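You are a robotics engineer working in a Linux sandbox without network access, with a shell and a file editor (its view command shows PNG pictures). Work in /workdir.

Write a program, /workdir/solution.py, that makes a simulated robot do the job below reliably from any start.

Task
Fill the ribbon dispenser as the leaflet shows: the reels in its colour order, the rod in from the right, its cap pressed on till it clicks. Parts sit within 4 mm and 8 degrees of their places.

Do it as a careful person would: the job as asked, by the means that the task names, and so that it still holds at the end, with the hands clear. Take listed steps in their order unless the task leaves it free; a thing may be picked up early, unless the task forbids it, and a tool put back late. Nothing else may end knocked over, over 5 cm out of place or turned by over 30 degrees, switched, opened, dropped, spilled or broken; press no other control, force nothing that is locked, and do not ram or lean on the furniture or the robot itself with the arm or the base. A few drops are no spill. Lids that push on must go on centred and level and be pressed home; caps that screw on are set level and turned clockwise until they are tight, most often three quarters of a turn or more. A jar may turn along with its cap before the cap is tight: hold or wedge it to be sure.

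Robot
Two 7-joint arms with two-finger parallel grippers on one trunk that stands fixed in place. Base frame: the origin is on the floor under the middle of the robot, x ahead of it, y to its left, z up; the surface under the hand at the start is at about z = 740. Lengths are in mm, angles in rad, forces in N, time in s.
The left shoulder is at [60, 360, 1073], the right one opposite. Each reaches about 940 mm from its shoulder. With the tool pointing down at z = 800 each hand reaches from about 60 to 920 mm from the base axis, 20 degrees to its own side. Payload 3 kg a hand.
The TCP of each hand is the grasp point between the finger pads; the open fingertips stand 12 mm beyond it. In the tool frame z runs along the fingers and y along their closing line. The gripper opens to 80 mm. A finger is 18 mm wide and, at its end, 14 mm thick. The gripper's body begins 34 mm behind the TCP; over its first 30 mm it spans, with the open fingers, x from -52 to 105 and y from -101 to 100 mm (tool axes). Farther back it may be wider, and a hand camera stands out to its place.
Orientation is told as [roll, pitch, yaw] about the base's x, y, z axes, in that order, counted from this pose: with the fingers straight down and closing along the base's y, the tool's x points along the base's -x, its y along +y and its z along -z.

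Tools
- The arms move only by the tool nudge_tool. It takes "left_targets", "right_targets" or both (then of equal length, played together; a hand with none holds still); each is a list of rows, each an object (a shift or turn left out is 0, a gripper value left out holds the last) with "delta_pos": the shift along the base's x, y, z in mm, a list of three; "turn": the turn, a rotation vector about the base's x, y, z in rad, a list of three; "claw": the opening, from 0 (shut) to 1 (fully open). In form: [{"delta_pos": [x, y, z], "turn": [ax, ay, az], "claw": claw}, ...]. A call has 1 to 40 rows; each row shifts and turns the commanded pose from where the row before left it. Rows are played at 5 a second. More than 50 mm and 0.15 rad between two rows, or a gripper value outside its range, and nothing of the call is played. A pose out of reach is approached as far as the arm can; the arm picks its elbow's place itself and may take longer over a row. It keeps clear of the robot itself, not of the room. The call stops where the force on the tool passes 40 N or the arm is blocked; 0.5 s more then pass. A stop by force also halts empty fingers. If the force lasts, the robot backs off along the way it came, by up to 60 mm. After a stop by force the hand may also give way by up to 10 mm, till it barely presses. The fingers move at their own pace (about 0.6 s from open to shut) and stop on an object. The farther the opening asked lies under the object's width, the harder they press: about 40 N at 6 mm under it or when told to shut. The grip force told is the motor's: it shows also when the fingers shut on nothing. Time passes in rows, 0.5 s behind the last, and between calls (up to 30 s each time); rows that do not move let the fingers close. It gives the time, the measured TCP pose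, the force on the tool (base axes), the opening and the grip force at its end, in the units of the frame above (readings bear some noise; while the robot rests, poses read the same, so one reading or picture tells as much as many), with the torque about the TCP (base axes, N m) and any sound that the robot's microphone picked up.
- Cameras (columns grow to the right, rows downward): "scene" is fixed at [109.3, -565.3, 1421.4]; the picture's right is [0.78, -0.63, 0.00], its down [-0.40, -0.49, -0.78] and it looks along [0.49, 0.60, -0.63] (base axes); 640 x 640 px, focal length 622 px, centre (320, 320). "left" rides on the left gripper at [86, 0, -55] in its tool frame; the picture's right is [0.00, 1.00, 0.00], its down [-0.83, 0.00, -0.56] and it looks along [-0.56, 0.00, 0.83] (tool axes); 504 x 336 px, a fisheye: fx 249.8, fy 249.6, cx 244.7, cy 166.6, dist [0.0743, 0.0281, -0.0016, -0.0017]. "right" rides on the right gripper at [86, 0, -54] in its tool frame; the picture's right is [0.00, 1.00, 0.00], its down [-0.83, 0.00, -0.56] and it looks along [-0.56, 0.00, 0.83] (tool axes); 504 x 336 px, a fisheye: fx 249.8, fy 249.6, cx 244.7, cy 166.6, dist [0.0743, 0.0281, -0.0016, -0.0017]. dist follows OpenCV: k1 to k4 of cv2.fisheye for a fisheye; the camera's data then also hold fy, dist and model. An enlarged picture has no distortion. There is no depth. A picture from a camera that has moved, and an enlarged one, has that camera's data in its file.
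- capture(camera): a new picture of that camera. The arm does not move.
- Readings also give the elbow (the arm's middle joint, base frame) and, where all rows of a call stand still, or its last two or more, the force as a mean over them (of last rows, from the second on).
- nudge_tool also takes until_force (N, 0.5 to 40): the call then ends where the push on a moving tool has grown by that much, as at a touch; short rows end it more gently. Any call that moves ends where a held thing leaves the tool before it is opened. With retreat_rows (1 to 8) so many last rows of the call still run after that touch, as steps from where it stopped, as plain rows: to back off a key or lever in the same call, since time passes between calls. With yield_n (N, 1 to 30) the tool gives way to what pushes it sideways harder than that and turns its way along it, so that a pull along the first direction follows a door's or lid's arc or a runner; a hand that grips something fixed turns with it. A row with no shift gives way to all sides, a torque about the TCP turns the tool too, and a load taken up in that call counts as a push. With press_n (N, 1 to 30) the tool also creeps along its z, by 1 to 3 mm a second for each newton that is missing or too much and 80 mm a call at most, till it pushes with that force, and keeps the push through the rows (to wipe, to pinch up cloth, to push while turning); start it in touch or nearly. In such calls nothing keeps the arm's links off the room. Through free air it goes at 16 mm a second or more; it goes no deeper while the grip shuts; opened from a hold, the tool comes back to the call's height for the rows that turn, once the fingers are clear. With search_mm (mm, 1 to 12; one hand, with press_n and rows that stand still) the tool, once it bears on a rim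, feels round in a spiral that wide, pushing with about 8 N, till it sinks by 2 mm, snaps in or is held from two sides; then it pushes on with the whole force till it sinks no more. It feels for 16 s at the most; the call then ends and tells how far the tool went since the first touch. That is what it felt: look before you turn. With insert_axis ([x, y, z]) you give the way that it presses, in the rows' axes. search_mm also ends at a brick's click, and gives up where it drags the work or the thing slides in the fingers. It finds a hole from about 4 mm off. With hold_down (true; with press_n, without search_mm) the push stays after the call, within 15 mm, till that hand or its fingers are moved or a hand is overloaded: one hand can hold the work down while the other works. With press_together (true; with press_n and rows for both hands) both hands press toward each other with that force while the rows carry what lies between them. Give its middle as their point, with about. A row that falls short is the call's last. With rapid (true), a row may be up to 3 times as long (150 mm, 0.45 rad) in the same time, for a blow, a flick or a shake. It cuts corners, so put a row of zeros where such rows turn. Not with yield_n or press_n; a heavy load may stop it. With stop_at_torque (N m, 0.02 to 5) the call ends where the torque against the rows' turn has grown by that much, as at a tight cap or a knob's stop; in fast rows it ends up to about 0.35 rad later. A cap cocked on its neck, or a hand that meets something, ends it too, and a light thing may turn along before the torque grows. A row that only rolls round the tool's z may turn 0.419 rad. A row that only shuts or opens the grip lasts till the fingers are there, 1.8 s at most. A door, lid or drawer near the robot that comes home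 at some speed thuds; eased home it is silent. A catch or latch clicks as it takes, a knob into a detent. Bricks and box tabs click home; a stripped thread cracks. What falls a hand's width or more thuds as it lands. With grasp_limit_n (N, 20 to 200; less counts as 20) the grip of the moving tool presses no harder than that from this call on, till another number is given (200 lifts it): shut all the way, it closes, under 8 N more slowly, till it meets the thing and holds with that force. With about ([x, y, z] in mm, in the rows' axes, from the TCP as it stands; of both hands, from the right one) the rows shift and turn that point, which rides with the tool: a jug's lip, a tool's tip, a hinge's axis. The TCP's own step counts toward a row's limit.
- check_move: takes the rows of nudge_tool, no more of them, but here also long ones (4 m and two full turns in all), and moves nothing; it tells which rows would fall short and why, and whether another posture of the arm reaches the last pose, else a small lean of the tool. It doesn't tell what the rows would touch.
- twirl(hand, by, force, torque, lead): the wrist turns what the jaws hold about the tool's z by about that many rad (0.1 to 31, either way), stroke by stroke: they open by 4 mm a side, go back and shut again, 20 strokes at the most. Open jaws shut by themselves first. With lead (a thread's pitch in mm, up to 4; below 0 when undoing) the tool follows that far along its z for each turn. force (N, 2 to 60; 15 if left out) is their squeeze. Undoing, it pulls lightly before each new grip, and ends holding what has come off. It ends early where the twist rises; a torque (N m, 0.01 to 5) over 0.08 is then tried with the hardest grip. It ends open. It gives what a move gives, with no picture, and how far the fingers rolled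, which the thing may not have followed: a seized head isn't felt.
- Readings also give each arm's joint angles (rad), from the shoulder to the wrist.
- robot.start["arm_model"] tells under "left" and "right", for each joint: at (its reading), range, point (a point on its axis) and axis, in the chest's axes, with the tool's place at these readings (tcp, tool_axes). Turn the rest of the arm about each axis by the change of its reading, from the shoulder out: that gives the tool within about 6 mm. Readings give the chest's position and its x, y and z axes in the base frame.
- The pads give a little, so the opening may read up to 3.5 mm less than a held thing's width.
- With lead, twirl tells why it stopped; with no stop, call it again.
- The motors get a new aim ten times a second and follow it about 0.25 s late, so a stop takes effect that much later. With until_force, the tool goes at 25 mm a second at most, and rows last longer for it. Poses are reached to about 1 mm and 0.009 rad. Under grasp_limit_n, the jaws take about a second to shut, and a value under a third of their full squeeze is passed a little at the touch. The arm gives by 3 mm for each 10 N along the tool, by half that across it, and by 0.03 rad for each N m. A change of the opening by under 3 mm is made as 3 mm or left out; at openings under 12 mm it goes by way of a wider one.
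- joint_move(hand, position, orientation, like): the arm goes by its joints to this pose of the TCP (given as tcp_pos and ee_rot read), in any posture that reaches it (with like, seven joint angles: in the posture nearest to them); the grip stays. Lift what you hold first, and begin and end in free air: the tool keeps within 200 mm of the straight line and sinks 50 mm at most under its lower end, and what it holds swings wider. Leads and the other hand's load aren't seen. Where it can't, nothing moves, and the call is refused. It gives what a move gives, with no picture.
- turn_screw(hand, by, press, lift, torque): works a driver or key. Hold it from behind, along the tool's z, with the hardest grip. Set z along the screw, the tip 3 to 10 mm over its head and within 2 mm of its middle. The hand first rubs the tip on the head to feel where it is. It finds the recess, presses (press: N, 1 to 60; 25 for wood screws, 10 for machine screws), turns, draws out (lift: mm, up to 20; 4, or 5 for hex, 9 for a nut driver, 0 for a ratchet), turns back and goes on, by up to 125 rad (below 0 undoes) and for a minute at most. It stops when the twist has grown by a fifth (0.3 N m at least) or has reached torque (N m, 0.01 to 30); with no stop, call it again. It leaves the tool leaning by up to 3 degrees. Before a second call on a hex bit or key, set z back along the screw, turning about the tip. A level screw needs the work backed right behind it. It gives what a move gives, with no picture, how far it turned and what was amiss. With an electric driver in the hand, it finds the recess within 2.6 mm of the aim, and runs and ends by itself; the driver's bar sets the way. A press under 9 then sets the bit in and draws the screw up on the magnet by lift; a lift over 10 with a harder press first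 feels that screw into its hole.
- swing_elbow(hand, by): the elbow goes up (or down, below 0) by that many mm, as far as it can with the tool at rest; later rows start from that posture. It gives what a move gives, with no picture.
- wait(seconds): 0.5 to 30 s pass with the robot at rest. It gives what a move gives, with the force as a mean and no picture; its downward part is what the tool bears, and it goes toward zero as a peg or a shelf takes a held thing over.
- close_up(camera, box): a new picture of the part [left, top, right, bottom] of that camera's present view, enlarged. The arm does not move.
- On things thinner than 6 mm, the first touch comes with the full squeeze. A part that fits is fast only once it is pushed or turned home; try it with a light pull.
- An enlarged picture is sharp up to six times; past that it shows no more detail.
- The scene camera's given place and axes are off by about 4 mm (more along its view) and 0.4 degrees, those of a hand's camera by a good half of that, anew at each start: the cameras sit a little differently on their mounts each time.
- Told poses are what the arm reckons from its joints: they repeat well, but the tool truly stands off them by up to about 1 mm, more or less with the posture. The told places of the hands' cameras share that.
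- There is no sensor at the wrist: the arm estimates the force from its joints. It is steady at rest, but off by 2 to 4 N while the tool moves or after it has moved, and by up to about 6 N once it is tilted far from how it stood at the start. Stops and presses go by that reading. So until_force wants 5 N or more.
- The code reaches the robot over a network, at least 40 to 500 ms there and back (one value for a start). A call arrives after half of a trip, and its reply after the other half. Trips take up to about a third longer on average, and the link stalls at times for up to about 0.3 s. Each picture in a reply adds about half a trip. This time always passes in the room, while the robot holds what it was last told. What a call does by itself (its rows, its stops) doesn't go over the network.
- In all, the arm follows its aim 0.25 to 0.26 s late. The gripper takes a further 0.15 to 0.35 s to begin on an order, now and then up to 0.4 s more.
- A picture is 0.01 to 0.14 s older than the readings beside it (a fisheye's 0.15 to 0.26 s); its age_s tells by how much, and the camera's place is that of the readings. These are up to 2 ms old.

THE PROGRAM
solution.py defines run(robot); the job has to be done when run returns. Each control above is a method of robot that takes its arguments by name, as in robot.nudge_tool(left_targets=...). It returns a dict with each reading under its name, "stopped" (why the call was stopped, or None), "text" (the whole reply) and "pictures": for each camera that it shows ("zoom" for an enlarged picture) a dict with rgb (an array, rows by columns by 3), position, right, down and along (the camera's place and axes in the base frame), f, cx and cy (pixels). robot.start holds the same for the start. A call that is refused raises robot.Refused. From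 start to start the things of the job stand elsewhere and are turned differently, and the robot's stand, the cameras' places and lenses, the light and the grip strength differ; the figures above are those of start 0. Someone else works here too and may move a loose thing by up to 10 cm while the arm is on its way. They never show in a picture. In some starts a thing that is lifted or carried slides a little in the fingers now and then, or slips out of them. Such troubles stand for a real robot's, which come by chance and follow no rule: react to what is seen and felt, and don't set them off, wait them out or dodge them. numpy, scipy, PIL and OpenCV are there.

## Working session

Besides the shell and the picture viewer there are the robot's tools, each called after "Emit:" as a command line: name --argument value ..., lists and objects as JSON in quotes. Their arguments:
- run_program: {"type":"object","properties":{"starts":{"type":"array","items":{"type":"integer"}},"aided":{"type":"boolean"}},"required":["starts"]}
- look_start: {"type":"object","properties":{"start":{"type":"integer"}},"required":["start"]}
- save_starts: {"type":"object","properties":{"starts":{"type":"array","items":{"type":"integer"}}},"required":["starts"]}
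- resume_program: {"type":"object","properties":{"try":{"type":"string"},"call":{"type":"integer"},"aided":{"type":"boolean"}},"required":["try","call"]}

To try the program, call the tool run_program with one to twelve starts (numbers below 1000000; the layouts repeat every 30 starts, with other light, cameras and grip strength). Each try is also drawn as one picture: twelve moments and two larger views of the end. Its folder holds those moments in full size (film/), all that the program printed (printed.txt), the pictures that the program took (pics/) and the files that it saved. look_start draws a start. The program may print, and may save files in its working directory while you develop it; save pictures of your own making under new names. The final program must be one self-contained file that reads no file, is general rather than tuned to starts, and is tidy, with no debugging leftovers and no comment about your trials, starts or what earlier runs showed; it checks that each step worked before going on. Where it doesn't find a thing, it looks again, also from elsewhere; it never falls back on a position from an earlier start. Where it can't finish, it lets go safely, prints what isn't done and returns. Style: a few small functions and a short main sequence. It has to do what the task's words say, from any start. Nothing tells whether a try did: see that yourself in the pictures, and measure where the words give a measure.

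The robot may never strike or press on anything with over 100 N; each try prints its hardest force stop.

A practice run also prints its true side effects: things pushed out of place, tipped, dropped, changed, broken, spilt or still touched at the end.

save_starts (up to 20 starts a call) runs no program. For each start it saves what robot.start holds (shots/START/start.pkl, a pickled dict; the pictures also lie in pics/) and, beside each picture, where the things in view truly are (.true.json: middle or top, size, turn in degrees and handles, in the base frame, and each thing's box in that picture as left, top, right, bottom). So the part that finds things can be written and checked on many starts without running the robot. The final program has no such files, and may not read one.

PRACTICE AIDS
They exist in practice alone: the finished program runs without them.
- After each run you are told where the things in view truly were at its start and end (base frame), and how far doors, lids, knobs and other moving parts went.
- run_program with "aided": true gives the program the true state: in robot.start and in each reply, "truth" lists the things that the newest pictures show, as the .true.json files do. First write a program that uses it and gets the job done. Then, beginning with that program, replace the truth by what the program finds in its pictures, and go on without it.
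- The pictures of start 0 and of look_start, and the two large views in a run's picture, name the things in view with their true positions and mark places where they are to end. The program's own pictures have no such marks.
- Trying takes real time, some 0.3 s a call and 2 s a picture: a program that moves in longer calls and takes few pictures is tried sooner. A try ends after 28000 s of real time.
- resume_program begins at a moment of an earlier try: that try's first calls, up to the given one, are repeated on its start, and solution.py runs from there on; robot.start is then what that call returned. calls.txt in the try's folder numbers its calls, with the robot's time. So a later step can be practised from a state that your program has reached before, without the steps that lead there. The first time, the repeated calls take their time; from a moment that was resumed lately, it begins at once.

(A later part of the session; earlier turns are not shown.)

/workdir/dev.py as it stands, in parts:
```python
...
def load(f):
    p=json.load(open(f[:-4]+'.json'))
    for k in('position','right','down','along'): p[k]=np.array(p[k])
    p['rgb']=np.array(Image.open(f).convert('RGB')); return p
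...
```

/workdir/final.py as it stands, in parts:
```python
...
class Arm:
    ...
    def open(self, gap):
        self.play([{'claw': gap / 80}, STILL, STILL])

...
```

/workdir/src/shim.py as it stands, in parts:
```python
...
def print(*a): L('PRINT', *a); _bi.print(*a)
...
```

```bash
cd /workdir && tail -40 runs/016_start2/log.txt | cut -c1-230; echo; echo =====5; grep -n -v "^\[.*aim" runs/016_start5/log.txt | cut -c1-260 | head -70
```

```text
[157 t297 cpu23] MISHAP in plan there is no way to take the divider
[157 t297 cpu23] MISHAP in fit there is no way to take the divider
[157 t297 cpu23] PRINT Mishap: there is no way to take the divider
[157 t297 cpu23] locate dispenser
[158 t297 cpu23] watch left ok pic 158 dispenser white q 0.92 at [659.5  24.7 748.1  -0.2  -0.   -0. ] moved 0.1 err [-0.5 -0.3  0.1] (y-90.0 t0)
[158 t297 cpu23] locate divider
[159 t297 cpu23] watch left ok pic 159 divider wood q 0.82 at [656.   10.7 781.3  -0.1   2.9  -0.1] moved 0.9 err [-4.  -0.3  4.3] (y-90.0 t0)
[159 t297 cpu24] MISHAP in plan there is no way to take the divider
[159 t297 cpu24] MISHAP in fit there is no way to take the divider
[159 t297 cpu24] PRINT Mishap: there is no way to take the divider
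[159 t297 cpu24] locate dispenser
[160 t297 cpu24] watch left ok pic 160 dispenser white q 0.92 at [659.5  24.7 748.   -0.2  -0.   -0. ] moved 0.1 err [-0.5 -0.3  0. ] (y-90.0 t0)
[160 t297 cpu24] locate divider
[161 t297 cpu24] watch left ok pic 161 divider wood q 0.83 at [656.   10.7 781.4  -0.1   2.9  -0.1] moved 0.1 err [-4.  -0.3  4.4] (y-90.0 t0)
[161 t297 cpu24] MISHAP in plan there is no way to take the divider
[161 t297 cpu24] MISHAP in fit there is no way to take the divider
[161 t297 cpu24] PRINT Mishap: there is no way to take the divider
[161 t297 cpu24] locate dispenser
[162 t297 cpu24] watch left ok pic 162 dispenser white q 0.92 at [659.5  24.7 748.1  -0.2  -0.   -0. ] moved 0.0 err [-0.5 -0.3  0.1] (y-90.0 t0)
[162 t297 cpu24] locate divider
[163 t297 cpu24] watch left ok pic 163 divider wood q 0.83 at [655.7  10.7 781.6  -0.1   3.2  -0.1] moved 0.4 err [-4.3 -0.3  4.6] (y-90.0 t0)
[163 t297 cpu24] MISHAP in plan there is no way to take the divider
[163 t297 cpu24] MISHAP in fit there is no way to take the divider
[163 t297 cpu24] PRINT Mishap: there is no way to take the divider
[163 t297 cpu24] locate dispenser
[164 t297 cpu24] watch left ok pic 164 dispenser white q 0.92 at [659.5  24.7 748.   -0.2  -0.   -0. ] moved 0.0 err [-0.5 -0.3  0. ] (y-90.0 t0)
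[164 t297 cpu24] locate divider
[165 t297 cpu24] watch left ok pic 165 divider wood q 0.83 at [655.9  10.7 781.5  -0.1   3.1  -0.1] moved 0.2 err [-4.1 -0.3  4.5] (y-90.0 t0)
[165 t297 cpu24] MISHAP in plan there is no way to take the divider
[165 t297 cpu24] MISHAP in fit there is no way to take the divider
[165 t297 cpu24] PRINT Mishap: there is no way to take the divider
[165 t297 cpu24] locate dispenser
[166 t297 cpu24] watch left ok pic 166 dispenser white q 0.92 at [659.5  24.7 748.   -0.2  -0.   -0. ] moved 0.0 err [-0.5 -0.3  0. ] (y-90.0 t0)
[166 t297 cpu24] locate divider
[167 t297 cpu24] watch left ok pic 167 divider wood q 0.84 at [655.6  10.7 781.8  -0.1   3.3  -0.1] moved 0.4 err [-4.4 -0.3  4.8] (y-90.0 t0)
[167 t297 cpu24] MISHAP in plan there is no way to take the divider
[167 t297 cpu24] MISHAP in fit there is no way to take the divider
[167 t297 cpu24] PRINT Mishap: there is no way to take the divider
[167 t297 cpu24] PRINT Not done: divider, divider, red reel, yellow reel, green reel, blue reel, pink reel, rod, cap
[168 t307 cpu24] END real 275

=====5
1:[6 t7 cpu1] mat [[321.8936462402344, 227.36331176757812], [334.1587829589844, -275.50836181640625], [620.451904296875, -268.52557373046875], [608.186767578125, 234.34609985351562]]
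2:[6 t7 cpu1] locate dispenser
3:[6 t7 cpu1] search pic 5 dispenser white q 0.79 0.79 0.79 0.79 at [511.2  75.4 745.4   0.1  -0.    0. ] moved 2.7 err [ 1.2  0.4 -2.6] (y-90.0 t0)
4:[8 t13 cpu1] untwist right [0.283, -0.206, -0.365, 2.428, -0.086, 0.909, -0.023] [-0.068, -0.195, -0.017, 2.435, -0.003, 0.897, -0.084] None
5:[11 t17 cpu1] watch left ok pic 11 dispenser white q 0.86 at [509.9  75.9 745.1   0.   -0.1  -0. ] moved 1.5 err [-0.1  0.9 -2.9] (y-90.0 t0)
6:[18 t26 cpu1] fit pic 16 dispenser white q 0.86 at [510.   76.  745.2  -0.   -0.2  -0.1] moved 0.3 err [-0.2  1.1 -2.8] (y-90.0 t0)
7:[21 t30 cpu1] fit pic 19 dispenser white q 0.74 at [511.5  76.  745.6   0.   -0.5   0. ] moved 1.6 err [ 1.2  1.  -2.4] (y-90.0 t0)
8:[24 t36 cpu1] fit pic 22 dispenser white q 0.93 at [508.7  75.9 745.    0.1  -0.1  -0. ] moved 1.4 err [-1.3  1.  -3. ] (y-90.0 t0)
9:[27 t43 cpu1] fit pic 25 dispenser white q 0.92 at [508.6  75.1 745.1   0.   -0.    0.2] moved 1.4 err [-1.4 -0.  -2.9] (y-90.0 t0)
10:[28 t43 cpu1] fit pic 28 dispenser white q 0.91 at [510.3  75.7 745.1   0.1   0.1  -0.1] moved 0.5 err [ 0.3  0.8 -2.9] (y-90.0 t0)
11:[28 t43 cpu1] mount left [-1.   2.1 -2.7  0.   0.   0.2] grey [89.5 88.7 89.3] box [509.5  75.3 748.    0.1  -0.    0. ]
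12:[30 t51 cpu1] untwist left [-0.606, -0.159, 0.354, 2.381, 0.063, 0.916, -0.295] [-0.187, -0.155, -0.059, 2.388, -0.009, 0.908, -0.239] None
13:[36 t60 cpu1] fit pic 34 dispenser white q 0.89 at [508.9  74.9 746.9   0.2   0.   -0. ] moved 1.2 err [-1.1 -0.1 -1.1] (y-90.0 t0)
14:[39 t64 cpu1] fit pic 37 dispenser white q 0.84 at [509.6  74.9 746.5   0.3  -0.3   0. ] moved 1.7 err [-0.5 -0.1 -1.5] (y-90.0 t0)
15:[42 t69 cpu2] fit pic 40 dispenser white q 0.93 at [508.7  74.8 747.4   0.2   0.1   0.1] moved 1.0 err [-1.3 -0.2 -0.6] (y-90.0 t0)
16:[45 t76 cpu2] fit pic 43 dispenser white q 0.93 at [510.   74.  746.9   0.3   0.2  -0. ] moved 1.4 err [ 0.1 -1.  -1.1] (y-90.0 t0)
17:[46 t76 cpu2] fit pic 46 dispenser white q 0.88 at [509.4  76.7 747.2   0.2   0.1  -0. ] moved 1.6 err [-0.6  1.7 -0.8] (y-90.0 t0)
18:[46 t76 cpu2] mount right [ 0.5  1.7 -0.3  0.  -0.   0. ] grey [70.2 69.8 68.6] box [510.3  75.5 748.    0.2  -0.    0. ]
19:[49 t82 cpu2] search pic 49 leaflet white q 0.57 0.69 0.44 0.43 at [700.8  20.1 734.4   0.8  -0.   -0. ] moved 12.6 err [  9.1 -10.4  -4.9] (y-89.0 t0)
20:[50 t82 cpu2] order ('red', 'yellow', 'green', 'blue', 'pink')
21:[64 t107 cpu2] mat [[320.0, -270.0], [615.0, -270.0], [615.0, 255.0], [320.0, 255.0]]
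22:[64 t107 cpu2] locate divider
23:[64 t107 cpu4] search pic 53 divider wood q 0.62 0.51 0.48 0.39 at [384.5 231.6 771.9  -0.    0.3   5.3] moved 2.6 err [-0.5  2.6  0.9] (y-90.0 t0)
24:[68 t116 cpu4] watch left ok pic 68 divider wood q 0.95 at [384.1 228.9 772.7   0.1  -0.1   0.2] moved 4.8 err [-0.9 -0.1  1.7] (y-90.0 t0)
25:[68 t116 cpu4] locate divider
26:[68 t116 cpu6] search pic 53 divider wood q 0.34 0.51 0.49 0.48 at [618.5 140.5 749.  -22.8  -0.6  90.2] moved 3.4 err [233.5 -88.5 -22. ] (y-90.0 t0)
27:[71 t122 cpu6] watch left FAIL pic 71 divider wood q 0.25 0.36 0.36 0.31 at [636.6 134.1 763.8  91.2   0.6  -1. ] moved 1.5 err [251.6 -94.9  -7.2] (y-90.0 t0)
28:[74 t126 cpu7] watch left FAIL pic 74 divider wood q 0.28 0.44 0.43 0.38 at [607.4 147.7 774.5  91.4  -0.6   1.4] moved 7.1 err [222.4 -81.3   3.5] (y-90.0 t0)
29:[74 t126 cpu8] search pic 56 divider wood q 0.36 0.34 0.32 0.28 at [ 380.8 -172.7  770.1   89.3   -2.2   -0.5] moved 4.1 err [  -4.2 -401.7   -0.9] (y-90.0 t0)
30:[76 t135 cpu8] untwist left [0.222, -0.176, -0.463, 2.389, -0.099, 0.909, -0.176] [-0.112, -0.157, -0.133, 2.389, -0.026, 0.906, -0.23] None
31:[79 t139 cpu9] watch right FAIL pic 79 divider wood q 0.25 0.30 0.27 0.25 at [ 385.6 -207.3  766.   -85.6   -2.     2.7] moved 8.5 err [   0.6 -436.3   -5. ] (y-90.0 t0)
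32:[82 t144 cpu9] watch right FAIL pic 82 divider wood q 0.45 0.37 0.37 0.37 at [ 379.5 -177.9  769.8   90.    -0.7   -1.1] moved 5.8 err [  -5.5 -406.9   -1.2] (y-90.0 t0)
33:[83 t144 cpu10] watch right FAIL pic 83 divider wood q 0.34 0.47 0.40 0.40 at [ 380.1 -177.9  773.4   90.1   -1.    -5.3] moved 2.8 err [  -4.9 -406.9    2.4] (y-90.0 t0)
34:[86 t149 cpu10] watch right FAIL pic 86 divider wood q 0.20 0.28 0.28 0.26 at [ 373.  -166.6  767.9  -90.5   -1.8   -1.4] moved 4.6 err [ -12.  -395.6   -3.1] (y-90.0 t0)
35:[89 t153 cpu10] watch right FAIL pic 89 divider wood q 0.36 0.41 0.40 0.40 at [ 379.3 -177.9  770.7  -91.1   -4.2    1.3] moved 3.0 err [  -5.7 -406.9   -0.3] (y-90.0 t0)
36:[89 t153 cpu11] search pic 60 divider wood q 0.30 0.45 0.44 0.36 at [616.5 137.6 750.  -53.3   0.3  90.9] moved 4.0 err [231.5 -91.4 -21. ] (y-90.0 t0)
37:[92 t159 cpu12] watch right FAIL pic 92 divider wood q 0.31 0.41 0.41 0.37 at [604.3 148.1 775.8 -84.    3.4  -0. ] moved 5.7 err [219.3 -80.9   4.8] (y-90.0 t0)
38:[95 t164 cpu12] watch right FAIL pic 95 divider wood q 0.32 0.49 0.48 0.47 at [631.7 112.3 767.4 -91.8  -2.    0.6] moved 4.9 err [ 246.7 -116.7   -3.6] (y-90.0 t0)
39:[96 t164 cpu13] watch right FAIL pic 96 divider wood q 0.22 0.49 0.40 0.40 at [634.2 117.8 765.4  84.9   4.7  -0.6] moved 5.2 err [ 249.2 -111.2   -5.6] (y-90.0 t0)
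40:[99 t169 cpu13] watch right FAIL pic 99 divider wood q 0.21 0.50 0.48 0.34 at [624.2 145.7 760.7 -91.1  -0.8   3.1] moved 3.4 err [239.2 -83.3 -10.3] (y-90.0 t0)
41:[102 t174 cpu14] watch right FAIL pic 102 divider wood q 0.21 0.55 0.53 0.47 at [626.3 107.4 765.8  89.9   0.9   1. ] moved 3.8 err [ 241.3 -121.6   -5.2] (y-90.0 t0)
42:[102 t174 cpu15] search pic 64 divider wood q 0.35 0.47 0.46 0.46 at [ 612.7  156.4  749.4 -107.6    0.9   90.7] moved 4.0 err [227.7 -72.6 -21.6] (y-90.0 t0)
43:[103 t174 cpu15] watch right FAIL pic 103 divider wood q 0.29 0.38 0.36 0.35 at [611.3 132.8 772.4 -59.6   0.4  -1.8] moved 5.4 err [226.3 -96.2   1.4] (y-90.0 t0)
44:[106 t181 cpu16] watch right FAIL pic 106 divider wood q 0.28 0.42 0.42 0.37 at [603.2 137.9 775.6  86.    2.6   1.3] moved 5.2 err [218.2 -91.1   4.6] (y-90.0 t0)
45:[109 t185 cpu16] watch right FAIL pic 109 divider wood q 0.23 0.38 0.35 0.35 at [627.3 136.4 768.4  90.9  -0.1  -0.5] moved 5.0 err [242.3 -92.6  -2.6] (y-90.0 t0)
46:[110 t185 cpu17] watch right FAIL pic 110 divider wood q 0.25 0.38 0.35 0.35 at [611.9 134.4 768.5 -41.4   2.   -0.8] moved 4.1 err [226.9 -94.6  -2.5] (y-90.0 t0)
47:[113 t191 cpu17] watch right FAIL pic 113 divider wood q 0.25 0.42 0.40 0.33 at [602.7 138.5 776.4  84.2   4.3  -0.8] moved 6.6 err [217.7 -90.5   5.4] (y-90.0 t0)
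48:[116 t195 cpu18] watch right FAIL pic 116 divider wood q 0.24 0.37 0.37 0.36 at [603.7 127.6 776.6 -60.9  -1.5   4.2] moved 6.7 err [ 218.7 -101.4    5.6] (y-90.0 t0)
49:[117 t195 cpu18] search pic 117 divider wood q 0.46 0.40 0.38 0.35 at [619.4  82.  775.   90.8  -0.5   0.1] moved 3.7 err [ 234.4 -147.     4. ] (y-90.0 t0)
50:[118 t195 cpu19] watch right FAIL pic 118 divider wood q 0.45 0.48 0.47 0.41 at [620.6  57.6 774.1  89.2   1.3   1.1] moved 11.2 err [ 235.6 -171.4    3.1] (y-90.0 t0)
51:[121 t202 cpu19] watch right FAIL pic 121 divider wood q 0.53 0.51 0.51 0.46 at [613.5  82.9 781.4  89.6   0.9  -0.4] moved 7.0 err [ 228.5 -146.1   10.4] (y-90.0 t0)
52:[124 t206 cpu20] watch right FAIL pic 124 divider wood q 0.29 0.29 0.29 0.28 at [616.9  78.4 778.9  90.4  -0.4  -1.6] moved 5.2 err [ 231.9 -150.6    7.9] (y-90.0 t0)
53:[125 t206 cpu20] watch right FAIL pic 125 divider wood q 0.40 0.29 0.28 0.27 at [614.   66.4 785.4  90.    0.5   0.7] moved 12.1 err [ 229.  -162.6   14.4] (y-90.0 t0)
54:[128 t212 cpu20] watch right FAIL pic 128 divider wood q 0.45 0.53 0.52 0.50 at [616.5  46.7 778.3  90.    0.5   0.5] moved 7.3 err [ 231.5 -182.3    7.3] (y-90.0 t0)
55:[131 t216 cpu21] watch right FAIL pic 131 divider wood q 0.30 0.28 0.27 0.26 at [618.1  69.5 776.7  92.   -3.1  -1.4] moved 4.6 err [ 233.1 -159.5    5.7] (y-90.0 t0)
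56:[134 t221 cpu22] search pic 134 divider wood q 0.37 0.49 0.47 0.44 at [ 612.7  156.4  749.5 -108.2    1.    90.5] moved 4.3 err [227.7 -72.6 -21.5] (y-90.0 t0)
57:[137 t227 cpu22] watch right FAIL pic 137 divider wood q 0.19 0.47 0.42 0.39 at [602.6 136.9 775.4  86.8   2.6   4.7] moved 5.1 err [217.6 -92.1   4.4] (y-90.0 t0)
58:[140 t232 cpu23] watch right FAIL pic 140 divider wood q 0.24 0.41 0.38 0.34 at [625.6 129.  769.8 -86.6   2.   -0.6] moved 7.1 err [ 240.6 -100.    -1.2] (y-90.0 t0)
59:[141 t232 cpu23] watch right FAIL pic 141 divider wood q 0.23 0.43 0.41 0.37 at [626.9 133.3 769.2 -88.8   0.3   0.6] moved 5.8 err [241.9 -95.7  -1.8] (y-90.0 t0)
60:[144 t237 cpu24] watch right FAIL pic 144 divider wood q 0.25 0.48 0.34 0.33 at [602.  136.6 775.6 -91.5  -1.5  -3.1] moved 7.0 err [217.  -92.4   4.6] (y-90.0 t0)
61:[147 t242 cpu24] watch right FAIL pic 147 divider wood q 0.25 0.37 0.36 0.36 at [611.9 135.8 766.8 -30.2  -0.4  -2. ] moved 7.3 err [226.9 -93.2  -4.2] (y-90.0 t0)
62:[150 t247 cpu26] search pic 150 divider wood q 0.21 0.36 0.35 0.32 at [312.2  55.7 763.3 -91.1  -0.1   1.3] moved 1.8 err [ -72.8 -173.3   -7.7] (y-90.0 t0)
63:[154 t258 cpu26] watch right FAIL pic 154 divider wood q 0.54 0.54 0.54 0.54 at [305.9  55.4 759.7 -89.9  -0.1   1.3] moved 7.1 err [ -79.1 -173.6  -11.3] (y-90.0 t0)
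64:[158 t270 cpu27] watch right FAIL pic 158 divider wood q 0.21 0.43 0.43 0.42 at [295.2  74.7 743.6 -89.1   2.5  88.7] moved 3.3 err [ -89.8 -154.3  -27.4] (y-90.0 t0)
65:[162 t280 cpu27] watch right FAIL pic 162 divider wood q 0.25 0.28 0.26 0.25 at [ 380.2 -180.4  771.7   87.6    3.9   -2.6] moved 2.3 err [  -4.8 -409.4    0.7] (y-90.0 t0)
66:[165 t285 cpu27] watch right FAIL pic 165 divider wood q 0.35 0.44 0.40 0.38 at [ 378.9 -177.8  772.7  -91.2   -4.     1.6] moved 2.9 err [  -6.1 -406.8    1.7] (y-90.0 t0)
67:[167 t291 cpu27] untwist right [-0.281, -0.208, 0.354, 2.431, 0.084, 0.904, 0.009] [0.033, -0.192, 0.045, 2.426, 0.01, 0.911, 0.073] None
68:[170 t295 cpu28] search pic 170 divider wood q 0.34 0.41 0.40 0.39 at [623.7 133.4 740.1  31.1   1.6  89.8] moved 3.3 err [238.7 -95.6 -30.9] (y-90.0 t0)
69:[173 t300 cpu29] watch left FAIL pic 173 divider wood q 0.24 0.32 0.30 0.29 at [632.5 133.  766.1  28.9   3.    1.2] moved 3.8 err [247.5 -96.   -4.9] (y-90.0 t0)
70:[176 t304 cpu29] watch left FAIL pic 176 divider wood q 0.23 0.43 0.43 0.37 at [606.8 147.3 773.   95.5  -2.7   1.1] moved 3.8 err [221.8 -81.7   2. ] (y-90.0 t0)
```

```bash
cd /workdir && grep -n "cap" runs/016_start10/log.txt | head -30 | cut -c1-260; grep -n -A30 "PLAN cap" runs/016_start10/log.txt | cut -c1-260 | head -60
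```

```text
52:[93 t176 cpu21] locate cap
53:[93 t176 cpu22] search pic 52 cap black q 0.49 0.84 0.72 0.58 at [374.9 167.6 757.    0.6  -3.4  87.8] moved 1.9 err [ 0.9 -0.4 -0. ] (y60.0 t0)
54:[96 t182 cpu22] watch right ok pic 96 cap black q 0.86 0.83 0.77 0.53 at [374.3 167.8 757.4 -25.9   0.1  90.2] moved 1.2 err [ 0.3 -0.2  0.4] (y60.0 t0)
334:[470 t872 cpu30] PLAN cap left hand [374.3 167.8 764.9  60.6 -29.    0. ] to [562.9 168.8 781.5  90.4  61.    0. ] final
335:[473 t879 cpu31] watch left ok pic 473 cap black q 0.91 0.93 0.76 0.66 at [373.8 168.2 757.9 -17.8   0.1  90. ] moved 2.2 err [-0.2  0.2  0.9] (y60.0 t0)
339:[481 t894 cpu31] took cap gap 21.2 [374.3 168.3 766.   60.5 -28.8   0.3]
341:[482 t896 cpu31] MISHAP in travel the cap slipped from the fingers
342:[482 t896 cpu31] MISHAP in fit the cap slipped from the fingers
343:[482 t896 cpu31] PRINT Mishap: the cap slipped from the fingers
344:[482 t896 cpu31] locate cap
345:[483 t896 cpu31] search pic 483 cap black q 0.22 0.41 0.36 0.32 at [438.4 244.9 758.9  60.5  -1.1  -1.7] moved 1.8 err [168.4  58.9 747.9] (y97.0 t90)
346:[484 t896 cpu31] watch left FAIL pic 484 cap black q 0.36 0.28 0.26 0.26 at [ 430.9  234.5  768.3   -1.6   -0.9 -120.8] moved 16.6 err [144.9 161.5 757.3] (y-83.0 t90)
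347:[488 t907 cpu32] watch left FAIL pic 488 cap black q 0.22 0.52 0.45 0.42 at [427.4 265.3 764.7   2.1  14.8   7.9] moved 10.3 err [127.4 314.3 753.7] (y99.0 t90)
348:[491 t912 cpu33] watch left FAIL pic 491 cap black q 0.25 0.34 0.32 0.26 at [412.9 271.3 763.4 147.1  -0.3  10. ] moved 10.5 err [112.9 320.3 752.4] (y99.0 t90)
349:[494 t917 cpu33] search pic 494 cap black q 0.21 0.45 0.43 0.40 at [319.7   0.4 749.7  -2.5   4.9  95.1] moved 2.4 err [ 19.7  49.4 738.7] (y99.0 t90)
350:[498 t928 cpu33] watch left FAIL pic 498 cap black q 0.17 at [311.    0.6 755.   -2.3  15.3 101. ] moved 10.6 err [ 11.   49.6 744. ] (y99.0 t90)
352:[503 t946 cpu34] watch left FAIL pic 503 cap black q 0.17 at [312.    1.5 758.4   1.   24.2  99.7] moved 12.1 err [ 12.   50.5 747.4] (y99.0 t90)
353:[504 t946 cpu34] watch left FAIL pic 504 cap black q 0.25 0.20 at [317.   -7.3 752.   88.9   1.7 -16.6] moved 6.8 err [ 17.   41.7 741. ] (y99.0 t90)
354:[507 t951 cpu34] watch left FAIL pic 507 cap black q 0.08 at [324.9  -6.1 751.   88.2  -1.6  -8.5] moved 5.5 err [ 24.9  42.9 740. ] (y99.0 t90)
355:[510 t955 cpu34] watch left FAIL pic 510 cap black q 0.20 at [316.1  -6.4 754.3  90.3  -0.6 -15.8] moved 7.8 err [ 16.1  42.6 743.3] (y99.0 t90)
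356:[513 t960 cpu35] search pic 513 cap black q 0.58 0.63 0.62 0.52 at [557.2  -1.3 759.7   0.4  -0.2   9.1] moved 3.1 err [257.2  47.7 748.7] (y99.0 t90)
357:[516 t964 cpu35] watch left FAIL pic 516 cap black q 0.13 0.16 0.15 0.15 at [548.7  -1.5 766.2 -88.2 -10.7  -8.9] moved 8.5 err [248.7  47.5 755.2] (y99.0 t90)
358:[519 t968 cpu35] watch left FAIL pic 519 cap black q 0.25 0.38 0.35 0.34 at [568.2  -3.1 747.8 -19.5   8.5  84.2] moved 11.0 err [268.2  45.9 736.8] (y99.0 t90)
359:[520 t968 cpu36] watch left FAIL pic 520 cap black q 0.27 0.42 0.38 0.35 at [549.4   2.2 770.3 -71.7  -1.6 -21.9] moved 15.5 err [249.4  51.2 759.3] (y99.0 t90)
360:[523 t973 cpu36] watch left FAIL pic 523 cap black q 0.00 0.30 0.22 0.20 at [545.7  -9.1 774.3 -90.   -4.3  -5.2] moved 16.1 err [245.7  39.9 763.3] (y99.0 t90)
361:[526 t977 cpu36] watch left FAIL pic 526 cap black q 0.27 0.36 0.35 0.35 at [565.1  -4.7 752.    8.8   2.3  96.6] moved 6.2 err [265.1  44.3 741. ] (y99.0 t90)
362:[529 t982 cpu37] search pic 529 cap black q 0.04 0.32 0.26 0.21 at [558.4 155.9 759.4 -23.7   0.    8.2] moved 3.0 err [258.4 204.9 748.4] (y99.0 t90)
363:[532 t987 cpu38] search pic 532 cap black q 0.41 0.36 0.34 0.32 at [377.7 415.8 759.3 -88.9   0.7   4.9] moved 3.0 err [ 77.7 464.8 748.3] (y99.0 t90)
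364:[535 t991 cpu38] watch left FAIL pic 535 cap black q 0.40 0.39 0.33 0.29 at [378.9 415.9 749.9 -91.2  -4.7  16.2] moved 11.0 err [ 78.9 464.9 738.9] (y99.0 t90)
365:[538 t996 cpu38] watch left FAIL pic 538 cap black q 0.26 0.39 0.28 0.14 at [374.7 385.1 753.8   1.   -5.3  92.7] moved 4.3 err [ 74.7 434.1 742.8] (y99.0 t90)
334:[470 t872 cpu30] PLAN cap left hand [374.3 167.8 764.9  60.6 -29.    0. ] to [562.9 168.8 781.5  90.4  61.    0. ] final
335-[473 t879 cpu31] watch left ok pic 473 cap black q 0.91 0.93 0.76 0.66 at [373.8 168.2 757.9 -17.8   0.1  90. ] moved 2.2 err [-0.2  0.2  0.9] (y60.0 t0)
336-[475 t883 cpu31]   aim [ 0.1 -0.3 -0.3] [ 0.1 -0.2 -0.1]
337-[476 t886 cpu31]   feel left 0.0 [ 0.4 -0.   0.3] F [ 2.4  2.7 -1.1]
338-[480 t892 cpu31]   aim [0.5 0.1 0.6] [-0.1  0.2  0.3]
339-[481 t894 cpu31] took cap gap 21.2 [374.3 168.3 766.   60.5 -28.8   0.3]
340-[482 t896 cpu31] nudge_tool ['left_targets'] heard: thud | stopped in row 7 (left hand): the held thing left the tool; the commanded pose is now the measured one ('left', [396.8, 171.3, 841.0], [2.3, 3.4, -1.0], 0.0)
341-[482 t896 cpu31] MISHAP in travel the cap slipped from the fingers
342-[482 t896 cpu31] MISHAP in fit the cap slipped from the fingers
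343-[482 t896 cpu31] PRINT Mishap: the cap slipped from the fingers
344-[482 t896 cpu31] locate cap
345-[483 t896 cpu31] search pic 483 cap black q 0.22 0.41 0.36 0.32 at [438.4 244.9 758.9  60.5  -1.1  -1.7] moved 1.8 err [168.4  58.9 747.9] (y97.0 t90)
346-[484 t896 cpu31] watch left FAIL pic 484 cap black q 0.36 0.28 0.26 0.26 at [ 430.9  234.5  768.3   -1.6   -0.9 -120.8] moved 16.6 err [144.9 161.5 757.3] (y-83.0 t90)
347-[488 t907 cpu32] watch left FAIL pic 488 cap black q 0.22 0.52 0.45 0.42 at [427.4 265.3 764.7   2.1  14.8   7.9] moved 10.3 err [127.4 314.3 753.7] (y99.0 t90)
348-[491 t912 cpu33] watch left FAIL pic 491 cap black q 0.25 0.34 0.32 0.26 at [412.9 271.3 763.4 147.1  -0.3  10. ] moved 10.5 err [112.9 320.3 752.4] (y99.0 t90)
349-[494 t917 cpu33] search pic 494 cap black q 0.21 0.45 0.43 0.40 at [319.7   0.4 749.7  -2.5   4.9  95.1] moved 2.4 err [ 19.7  49.4 738.7] (y99.0 t90)
350-[498 t928 cpu33] watch left FAIL pic 498 cap black q 0.17 at [311.    0.6 755.   -2.3  15.3 101. ] moved 10.6 err [ 11.   49.6 744. ] (y99.0 t90)
351-[500 t940 cpu33] untwist left [-1.887, 0.885, 1.819, 2.313, -0.899, 1.279, 0.408] [-0.175, -0.157, -0.07, 2.389, -0.016, 0.904, -0.234] None
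352-[503 t946 cpu34] watch left FAIL pic 503 cap black q 0.17 at [312.    1.5 758.4   1.   24.2  99.7] moved 12.1 err [ 12.   50.5 747.4] (y99.0 t90)
353-[504 t946 cpu34] watch left FAIL pic 504 cap black q 0.25 0.20 at [317.   -7.3 752.   88.9   1.7 -16.6] moved 6.8 err [ 17.   41.7 741. ] (y99.0 t90)
354-[507 t951 cpu34] watch left FAIL pic 507 cap black q 0.08 at [324.9  -6.1 751.   88.2  -1.6  -8.5] moved 5.5 err [ 24.9  42.9 740. ] (y99.0 t90)
355-[510 t955 cpu34] watch left FAIL pic 510 cap black q 0.20 at [316.1  -6.4 754.3  90.3  -0.6 -15.8] moved 7.8 err [ 16.1  42.6 743.3] (y99.0 t90)
356-[513 t960 cpu35] search pic 513 cap black q 0.58 0.63 0.62 0.52 at [557.2  -1.3 759.7   0.4  -0.2   9.1] moved 3.1 err [257.2  47.7 748.7] (y99.0 t90)
357-[516 t964 cpu35] watch left FAIL pic 516 cap black q 0.13 0.16 0.15 0.15 at [548.7  -1.5 766.2 -88.2 -10.7  -8.9] moved 8.5 err [248.7  47.5 755.2] (y99.0 t90)
358-[519 t968 cpu35] watch left FAIL pic 519 cap black q 0.25 0.38 0.35 0.34 at [568.2  -3.1 747.8 -19.5   8.5  84.2] moved 11.0 err [268.2  45.9 736.8] (y99.0 t90)
359-[520 t968 cpu36] watch left FAIL pic 520 cap black q 0.27 0.42 0.38 0.35 at [549.4   2.2 770.3 -71.7  -1.6 -21.9] moved 15.5 err [249.4  51.2 759.3] (y99.0 t90)
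360-[523 t973 cpu36] watch left FAIL pic 523 cap black q 0.00 0.30 0.22 0.20 at [545.7  -9.1 774.3 -90.   -4.3  -5.2] moved 16.1 err [245.7  39.9 763.3] (y99.0 t90)
361-[526 t977 cpu36] watch left FAIL pic 526 cap black q 0.27 0.36 0.35 0.35 at [565.1  -4.7 752.    8.8   2.3  96.6] moved 6.2 err [265.1  44.3 741. ] (y99.0 t90)
362-[529 t982 cpu37] search pic 529 cap black q 0.04 0.32 0.26 0.21 at [558.4 155.9 759.4 -23.7   0.    8.2] moved 3.0 err [258.4 204.9 748.4] (y99.0 t90)
363-[532 t987 cpu38] search pic 532 cap black q 0.41 0.36 0.34 0.32 at [377.7 415.8 759.3 -88.9   0.7   4.9] moved 3.0 err [ 77.7 464.8 748.3] (y99.0 t90)
364-[535 t991 cpu38] watch left FAIL pic 535 cap black q 0.40 0.39 0.33 0.29 at [378.9 415.9 749.9 -91.2  -4.7  16.2] moved 11.0 err [ 78.9 464.9 738.9] (y99.0 t90)
```

```bash
cd /workdir && cat ov.py; grep -n -B3 -A12 "PLAN divider" runs/016_start2/log.txt | tail -50 | cut -c1-200; ls runs/016_start5/pics | head -30
```

```text
"""ov.py RUN n n n ... : overlays of logged fits"""
import sys,pickle,glob,json
from dev import save,load
exec(open('/workdir/final.py').read())
np.set_printoptions(precision=2,suppress=True,linewidth=200)
def fits(run): return pickle.load(open(glob.glob(f'/workdir/runs/{run}/fits.pkl')[0],'rb'))
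def picfile(run,n):
    d=glob.glob(f'/workdir/runs/{run}')[0]
    calls=[int(l.split()[0]) for l in open(d+'/calls.txt') if l.split()[-1] in('capture','close_up')]
    files=sorted((f for f in glob.glob(d+'/pics/*.png') if '/000_' not in f),key=lambda f:int(f.split('/')[-1].split('_')[0]))
    return files[calls.index(n)]
def viewof(run,f):
    v=View(load(picfile(run,f['n'])),f['mount'],f['grey'],[(eval(a),b) for a,b in f['hand']]); return v
def bod(f): return [(eval(a),b) for a,b in f['bodies']]
def draw(view,shape,pose,bodies=(),k=1,tint='white'):
    im=cv2.resize(view.lens['rgb'],None,fx=k,fy=k,interpolation=cv2.INTER_CUBIC)
    e=Edges(view,shape,tint,pose,bodies)
    for u,o in zip((e.pixels+.5)*k-.5,e.outline): cv2.circle(im,tuple((u*16).astype(int)),16,(0,255,0) if o else (255,0,255),-1,cv2.LINE_AA,4)
    return im
if __name__=='__main__':
    run=sys.argv[1]; F=fits(run); ims=[]
    for n in map(int,sys.argv[2:]):
        ff=[f for f in F if f['n']==n]
        if not ff: ims.append(load(picfile(run,n))['rgb']); continue
        f=ff[-1]; im=draw(viewof(run,f),eval(f['shape']),f['p'],bod(f))
        cv2.putText(im,'%d %s %.2f'%(n,f['shape'],f['q']),(4,16),0,.55,(255,0,0),2); ims.append(im)
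    save(ims,'/workdir/v/m.png',3)
51-[90 t182 cpu22] search pic 48 cap black q 0.78 0.82 0.70 0.52 at [597.4 139.7 756.8  -1.   -2.5  89.8] moved 1.4 err [-0.6 -0.3 -0.2] (y-74.0 t0)
52-[93 t188 cpu22] watch right ok pic 93 cap black q 0.95 0.96 0.95 0.82 at [597.3 140.2 757.2   2.1   0.   90.1] moved 3.0 err [-0.7  0.2  0.2] (y-74.0 t0)
53-[95 t196 cpu22] untwist right [0.466, -0.225, -0.49, 2.433, -0.138, 0.913, 0.068] [-0.061, -0.197, 0.024, 2.433, 0.003, 0.904, -0.042] None
54:[96 t196 cpu22] PLAN divider left hand [533.5 304.9 792.   -0.1   0.   -0. ] to [660.   66.5 797.   -0.2  -0.    0. ] final
55-[99 t202 cpu22] watch left ok pic 99 divider wood q 0.92 at [533.4 304.9 773.   -0.2  -0.2  -0.1] moved 0.5 err [-1.6 -0.1  2. ] (y-90.0 t0)
56-[101 t205 cpu22]   aim [-0.2 -0.2  0.2] [-0.2 -0.1 -0.3]
57-[102 t208 cpu22]   feel left 0.0 [ 0.1  0.  -0.2] F [-1.5  2.1 -0.3]
58-[103 t210 cpu22]   aim [ 0.1  0.1 -0.1] [0.2 0.  0. ]
59-[104 t212 cpu22] took divider gap 3.7 [533.4 305.  792.4   0.   -0.1   0. ]
60-[106 t215 cpu23] watch left ok pic 106 dispenser white q 0.87 at [658.7  25.  748.4  -0.1  -0.    0. ] moved 1.2 err [-1.3  0.   0.4] (y-90.0 t0)
61-[107 t215 cpu23] hold pic 107 divider wood q 0.92 at [659.5  67.1 836.9  -0.1  -0.2  -0.2] moved 0.5 err [-1.5  0.1  0.9] (y-90.0 t0)
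62-[107 t215 cpu23]   grip [ 0.2 -0.2 19.8  0.1  0.1  0.3] gap 3.7
63-[108 t218 cpu23]   aim [-0.2 -0.2  0.1] [ 0.  -0.1  0.2]
64-[109 t223 cpu23]   feel left 0.0 [-0.4  0.1 -0.4] F [-1.7  0.7  0.7]
65-[109 t223 cpu23] release [658.6  66.2 803.4   0.   -0.1   0.1] F [-1.7  0.7  0.7]
66-[111 t226 cpu23] locate dispenser
--
68-[112 t226 cpu23] locate divider
69-[113 t226 cpu23] watch left ok pic 113 divider wood q 0.92 at [658.   65.9 779.7  -0.2   0.9  -0. ] moved 2.3 err [-3.  -0.1  2.7] (y-90.0 t0)
70-[113 t226 cpu23] SEATED divider [-1.1 41.3 31.4 -0.1  0.9 -0. ] apart 2.3
71:[114 t226 cpu23] PLAN divider left hand [533.5 221.1 792.   -0.1   0.    0. ] to [659.   38.4 797.3  -0.1  -0.    0. ] final
72-[117 t232 cpu23] watch left ok pic 117 divider wood q 0.89 at [533.4 221.1 772.9  -0.1  -0.2   0. ] moved 0.5 err [-1.6  0.1  1.9] (y-90.0 t0)
73-[120 t236 cpu23]   aim [-0.3  0.  -0.4] [-0.   0.3 -0.2]
74-[121 t239 cpu23]   feel left 0.0 [ 0.3 -0.4 -0.4] F [-0.1  1.6  0.5]
75-[122 t241 cpu23]   aim [-0.1  0.1  0.2] [ 0.1 -0.1  0. ]
76-[123 t243 cpu23] took divider gap 3.7 [533.3 221.2 792.6   0.   -0.3   0. ]
77-[125 t246 cpu23] watch left ok pic 125 dispenser white q 0.88 at [658.8  24.7 748.3  -0.1  -0.    0. ] moved 0.2 err [-1.2 -0.3  0.3] (y-90.0 t0)
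78-[126 t246 cpu23] hold pic 126 divider wood q 0.90 at [658.1  38.4 837.6  -0.1  -0.5  -0.3] moved 0.5 err [-1.9  0.4  0.6] (y-90.0 t0)
79-[126 t246 cpu23]   grip [ 0.3  0.2 20.1  0.1 -0.   0.2] gap 3.7
80-[127 t248 cpu23]   aim [-0.   0.2 -0.2] [0.1 0.2 0.1]
81-[128 t253 cpu23]   feel left 0.0 [ 0.  -0.1 -0.6] F [-1.1  0.6 -0.5]
82-[128 t253 cpu23] release [659.2  38.5 807.3   0.    0.   -0.2] F [-1.1  0.6 -0.5]
83-[130 t257 cpu23] locate dispenser
--
85-[131 t257 cpu23] locate divider
86-[132 t257 cpu23] watch left ok pic 132 divider wood q 0.87 at [657.1  38.4 780.6  -0.3   2.   -0. ] moved 4.1 err [-3.9  0.4  3.6] (y-90.0 t0)
87-[132 t257 cpu23] SEATED divider [-2.4 13.3 32.4 -0.1  2.  -0. ] apart 4.1
88:[133 t257 cpu23] PLAN divider left hand [533.5 263.  792.   -0.1  -0.    0. ] to [659.4  11.3 797.2  -0.2  -0.    0. ] final
89-[136 t263 cpu23] watch left ok pic 136 divider wood q 0.89 at [533.2 263.  772.8  -0.1  -0.1  -0. ] moved 0.4 err [-1.8  0.   1.8] (y-90.0 t0)
90-[140 t269 cpu23]   aim [-0.6 -0.4  0.5] [0.1 0.1 0.2]
91-[141 t272 cpu23]   feel left 0.0 [ 0.   0.1 -1.1] F [-2.6  1.2 -0.7]
92-[145 t277 cpu23]   aim [-0.2 -0.1  0.5] [ 0.2 -0.  -0.1]
93-[146 t280 cpu23] took divider gap 3.7 [532.9 262.9 792.7   0.1  -0.2  -0.1]
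94-[148 t284 cpu23] watch left ok pic 148 dispenser white q 0.90 at [659.5  25.  748.4  -0.2  -0.    0. ] moved 0.3 err [-0.5 -0.   0.4] (y-90.0 t0)
95-[149 t284 cpu23] hold pic 149 divider wood q 0.91 at [659.7  11.4 837.4  -0.7   0.    0.2] moved 0.3 err [-1.3  0.4  1.4] (y-90.0 t0)
96-[149 t284 cpu23]   grip [-0.5  0.2 20.1  0.4  0.1 -0.1] gap 3.7
97-[152 t289 cpu23]   aim [0.2 0.2 0.3] [ 0.1 -0.   0.2]
98-[153 t294 cpu23]   feel left 0.0 [-0.2 -0.6  0.2] F [-1.3  0.6  1. ]
99-[153 t294 cpu23] release [658.8  10.8 810.3   0.2  -0.1  -0.4] F [-1.3  0.6  1. ]
100-[155 t297 cpu23] locate dispenser
000_left.json
000_left.png
000_right.json
000_right.png
000_scene.json
000_scene.png
002_right.json
002_right.png
005_left.json
005_left.png
006_left.json
006_left.png
007_right.json
007_right.png
014_zoom.json
014_zoom.png
019_left.json
019_left.png
020_zoom.json
020_zoom.png
023_zoom.json
023_zoom.png
027_zoom.json
027_zoom.png
031_zoom.json
031_zoom.png
035_zoom.json
035_zoom.png
042_right.json
042_right.png
```

```bash
cd /workdir && python ov.py 016_start2 113 132 157 158 159 149
```

```text
(no output)
```

View /workdir/v/m.png

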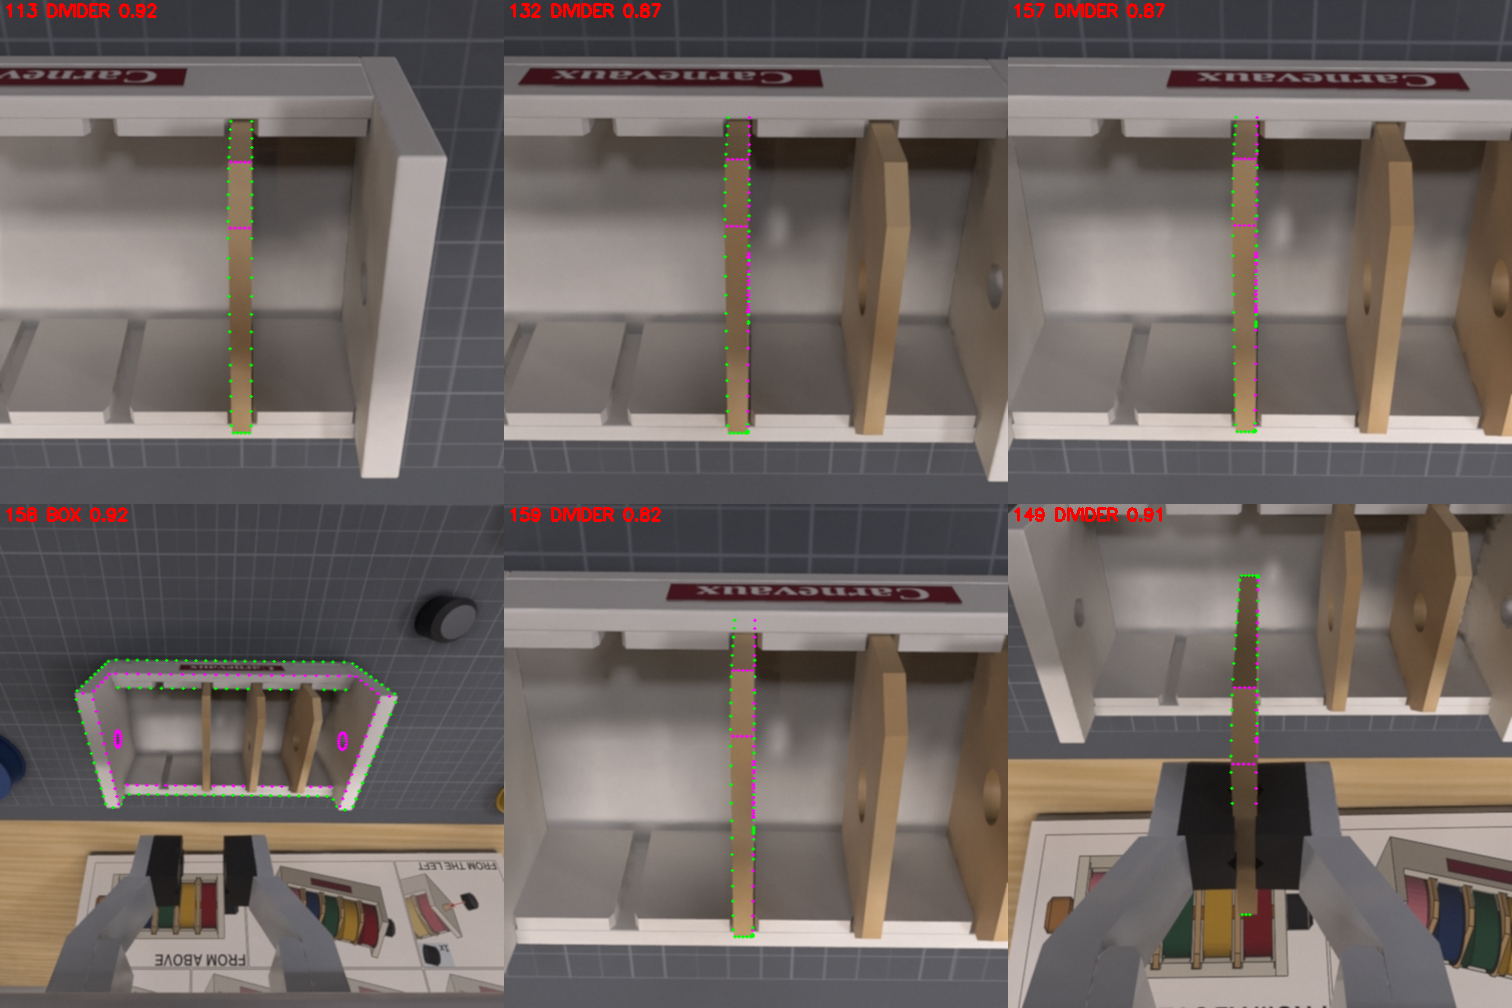

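```bash
cd /workdir && grep -n "capture" runs/016_start5/calls.txt | head -12; python ov.py 016_start5 5 6 53 56 60 64
```

```text
2:2 3.1 s capture
4:4 7.0 s capture
5:5 7.4 s capture
6:6 7.8 s capture
15:15 23.0 s capture
33:33 56.2 s capture
49:49 82.7 s capture
53:53 87.4 s capture
56:56 91.6 s capture
60:60 99.5 s capture
64:64 106.8 s capture
117:117 196.4 s capture
```

View /workdir/v/m.png

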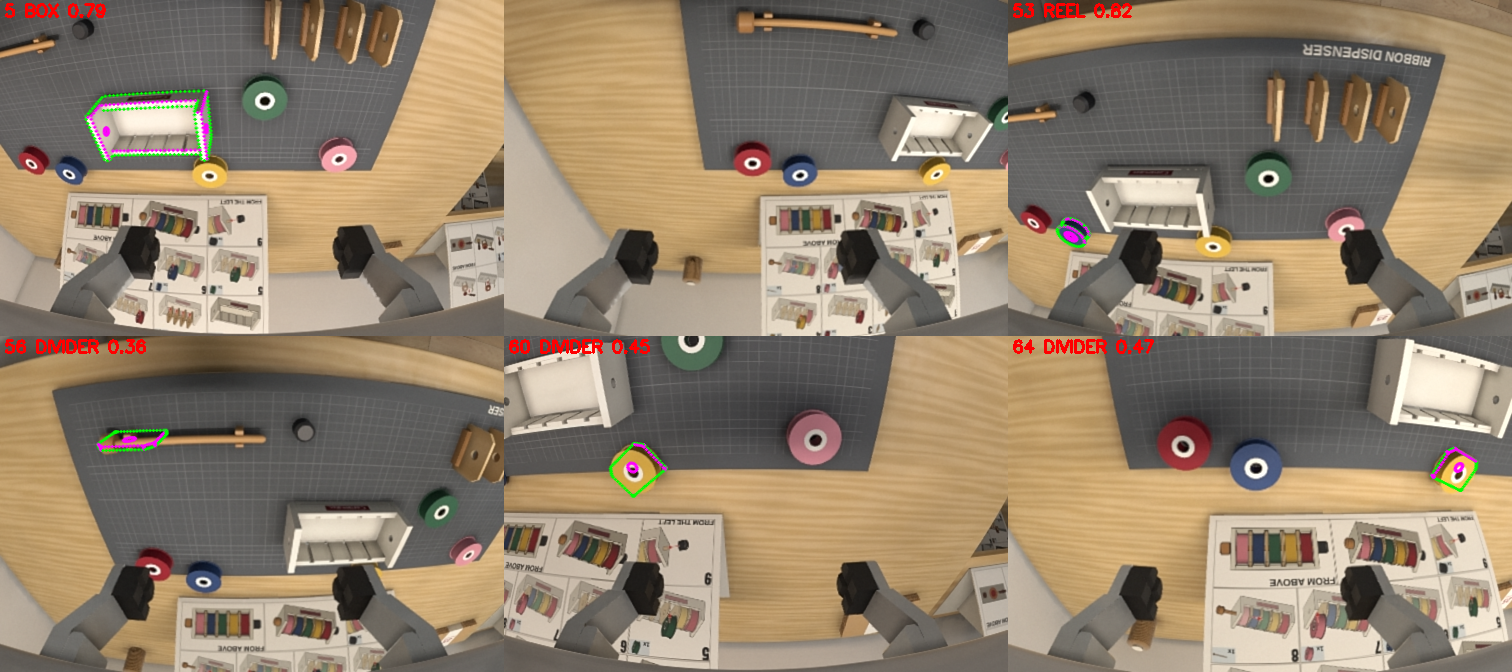

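```bash
cd /workdir && grep -n -B3 "stopped" runs/016_start5/log.txt | cut -c1-250; python - <<'E'
import pickle,numpy as np
np.set_printoptions(precision=2,suppress=True,linewidth=200)
M=pickle.load(open('runs/016_start5/moves.pkl','rb'))
for i,m in enumerate(M):
    if m[5]:
        for k in M[i-2:i+1]: print(k[0],k[1],len(k[2]),k[3],np.degrees(k[4]),k[5] and k[5][:30],k[9],k[10])
        print()
E
```

```text
178-[412 t685 cpu84] watch right ok pic 412 reel green q 0.90 at [478.2 223.7 758.1   2.3  -0.   90.1] moved 5.6 err [ 0.2 -0.3  0.1] (y-121.0 t0)
179-[412 t685 cpu84] locate blue reel
180-[412 t685 cpu84] search pic 53 reel blue q 0.28 0.82 0.80 0.75 at [ 622.7 -128.5  751.     0.     0.    89.3] moved 1.4 err [11.7 -9.5 -7. ] (y-95.0 t0)
181:[413 t692 cpu84] nudge_tool ['right_targets'] stopped in row 23 (right hand): the arm was blocked (forearm on something outside); the commanded pose is now  ('right', [516.7, -289.8, 1019.6], [-0.8, -0.2, -0.7], 79.9)
182:[413 t692 cpu84] MISHAP in travel stopped in row 23 (right hand): the arm was blocked (forearm on something outside); the commanded pose is now the measured one
183:[413 t692 cpu84] MISHAP in locate stopped in row 23 (right hand): the arm was blocked (forearm on something outside); the commanded pose is now the measured one
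184:[413 t692 cpu84] PRINT Mishap: stopped in row 23 (right hand): the arm was blocked (forearm on something outside); the commanded pose is now the measured one
185:[414 t693 cpu84] nudge_tool ['right_targets'] stopped in row 5 (right hand): the arm was blocked (forearm on something outside); the commanded pose is now t ('right', [490.1, -264.6, 1019.2], [-0.3, 0.0, -1.1], 79.9)
186:[414 t693 cpu84] MISHAP in travel stopped in row 5 (right hand): the arm was blocked (forearm on something outside); the commanded pose is now the measured one
187:[414 t693 cpu84] PRINT Mishap: stopped in row 5 (right hand): the arm was blocked (forearm on something outside); the commanded pose is now the measured one
188:[415 t696 cpu84] nudge_tool ['right_targets'] stopped in row 4 (right hand): the arm was blocked (forearm on something outside); the commanded pose is now t ('right', [476.1, -250.0, 1017.6], [-1.0, 0.5, 0.1], 79.9)
189:[415 t696 cpu84] MISHAP in travel stopped in row 4 (right hand): the arm was blocked (forearm on something outside); the commanded pose is now the measured one
190:[415 t696 cpu84] PRINT Mishap: stopped in row 4 (right hand): the arm was blocked (forearm on something outside); the commanded pose is now the measured one
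408 right 16 [587.9, 144.2, 869.6] [  0.11 -24.81  -0.11] None [255.2, -180.0, 1263.1] [0.719, 0.695, 0.079, 1.669, -0.686, 0.565, 1.321]
411 right 22 [482.9, 201.5, 864.9] [  0.   -25.04  89.9 ] None [332.1, -268.9, 1229.0] [0.106, 0.892, 0.845, 1.815, -0.696, 0.435, -0.328]
413 right 26 [516.7, -289.8, 1019.6] [ 0.29 -1.6   5.9 ] stopped in row 23 (right hand) [98.9, -467.9, 1379.1] [-1.902, 0.414, 2.089, 2.429, -0.445, 0.944, 0.384]

411 right 22 [482.9, 201.5, 864.9] [  0.   -25.04  89.9 ] None [332.1, -268.9, 1229.0] [0.106, 0.892, 0.845, 1.815, -0.696, 0.435, -0.328]
413 right 26 [516.7, -289.8, 1019.6] [ 0.29 -1.6   5.9 ] stopped in row 23 (right hand) [98.9, -467.9, 1379.1] [-1.902, 0.414, 2.089, 2.429, -0.445, 0.944, 0.384]
414 right 10 [490.1, -264.6, 1019.2] [-0.11 -3.78  4.3 ] stopped in row 5 (right hand): [82.8, -481.1, 1375.9] [-1.955, 0.48, 2.199, 2.519, -0.511, 0.918, 0.527]

413 right 26 [516.7, -289.8, 1019.6] [ 0.29 -1.6   5.9 ] stopped in row 23 (right hand) [98.9, -467.9, 1379.1] [-1.902, 0.414, 2.089, 2.429, -0.445, 0.944, 0.384]
414 right 10 [490.1, -264.6, 1019.2] [-0.11 -3.78  4.3 ] stopped in row 5 (right hand): [82.8, -481.1, 1375.9] [-1.955, 0.48, 2.199, 2.519, -0.511, 0.918, 0.527]
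415 right 9 [476.1, -250.0, 1017.6] [-0.63 -4.93  4.01] stopped in row 4 (right hand): [73.0, -473.1, 1379.0] [-2.028, 0.475, 2.304, 2.566, -0.497, 0.885, 0.567]
```

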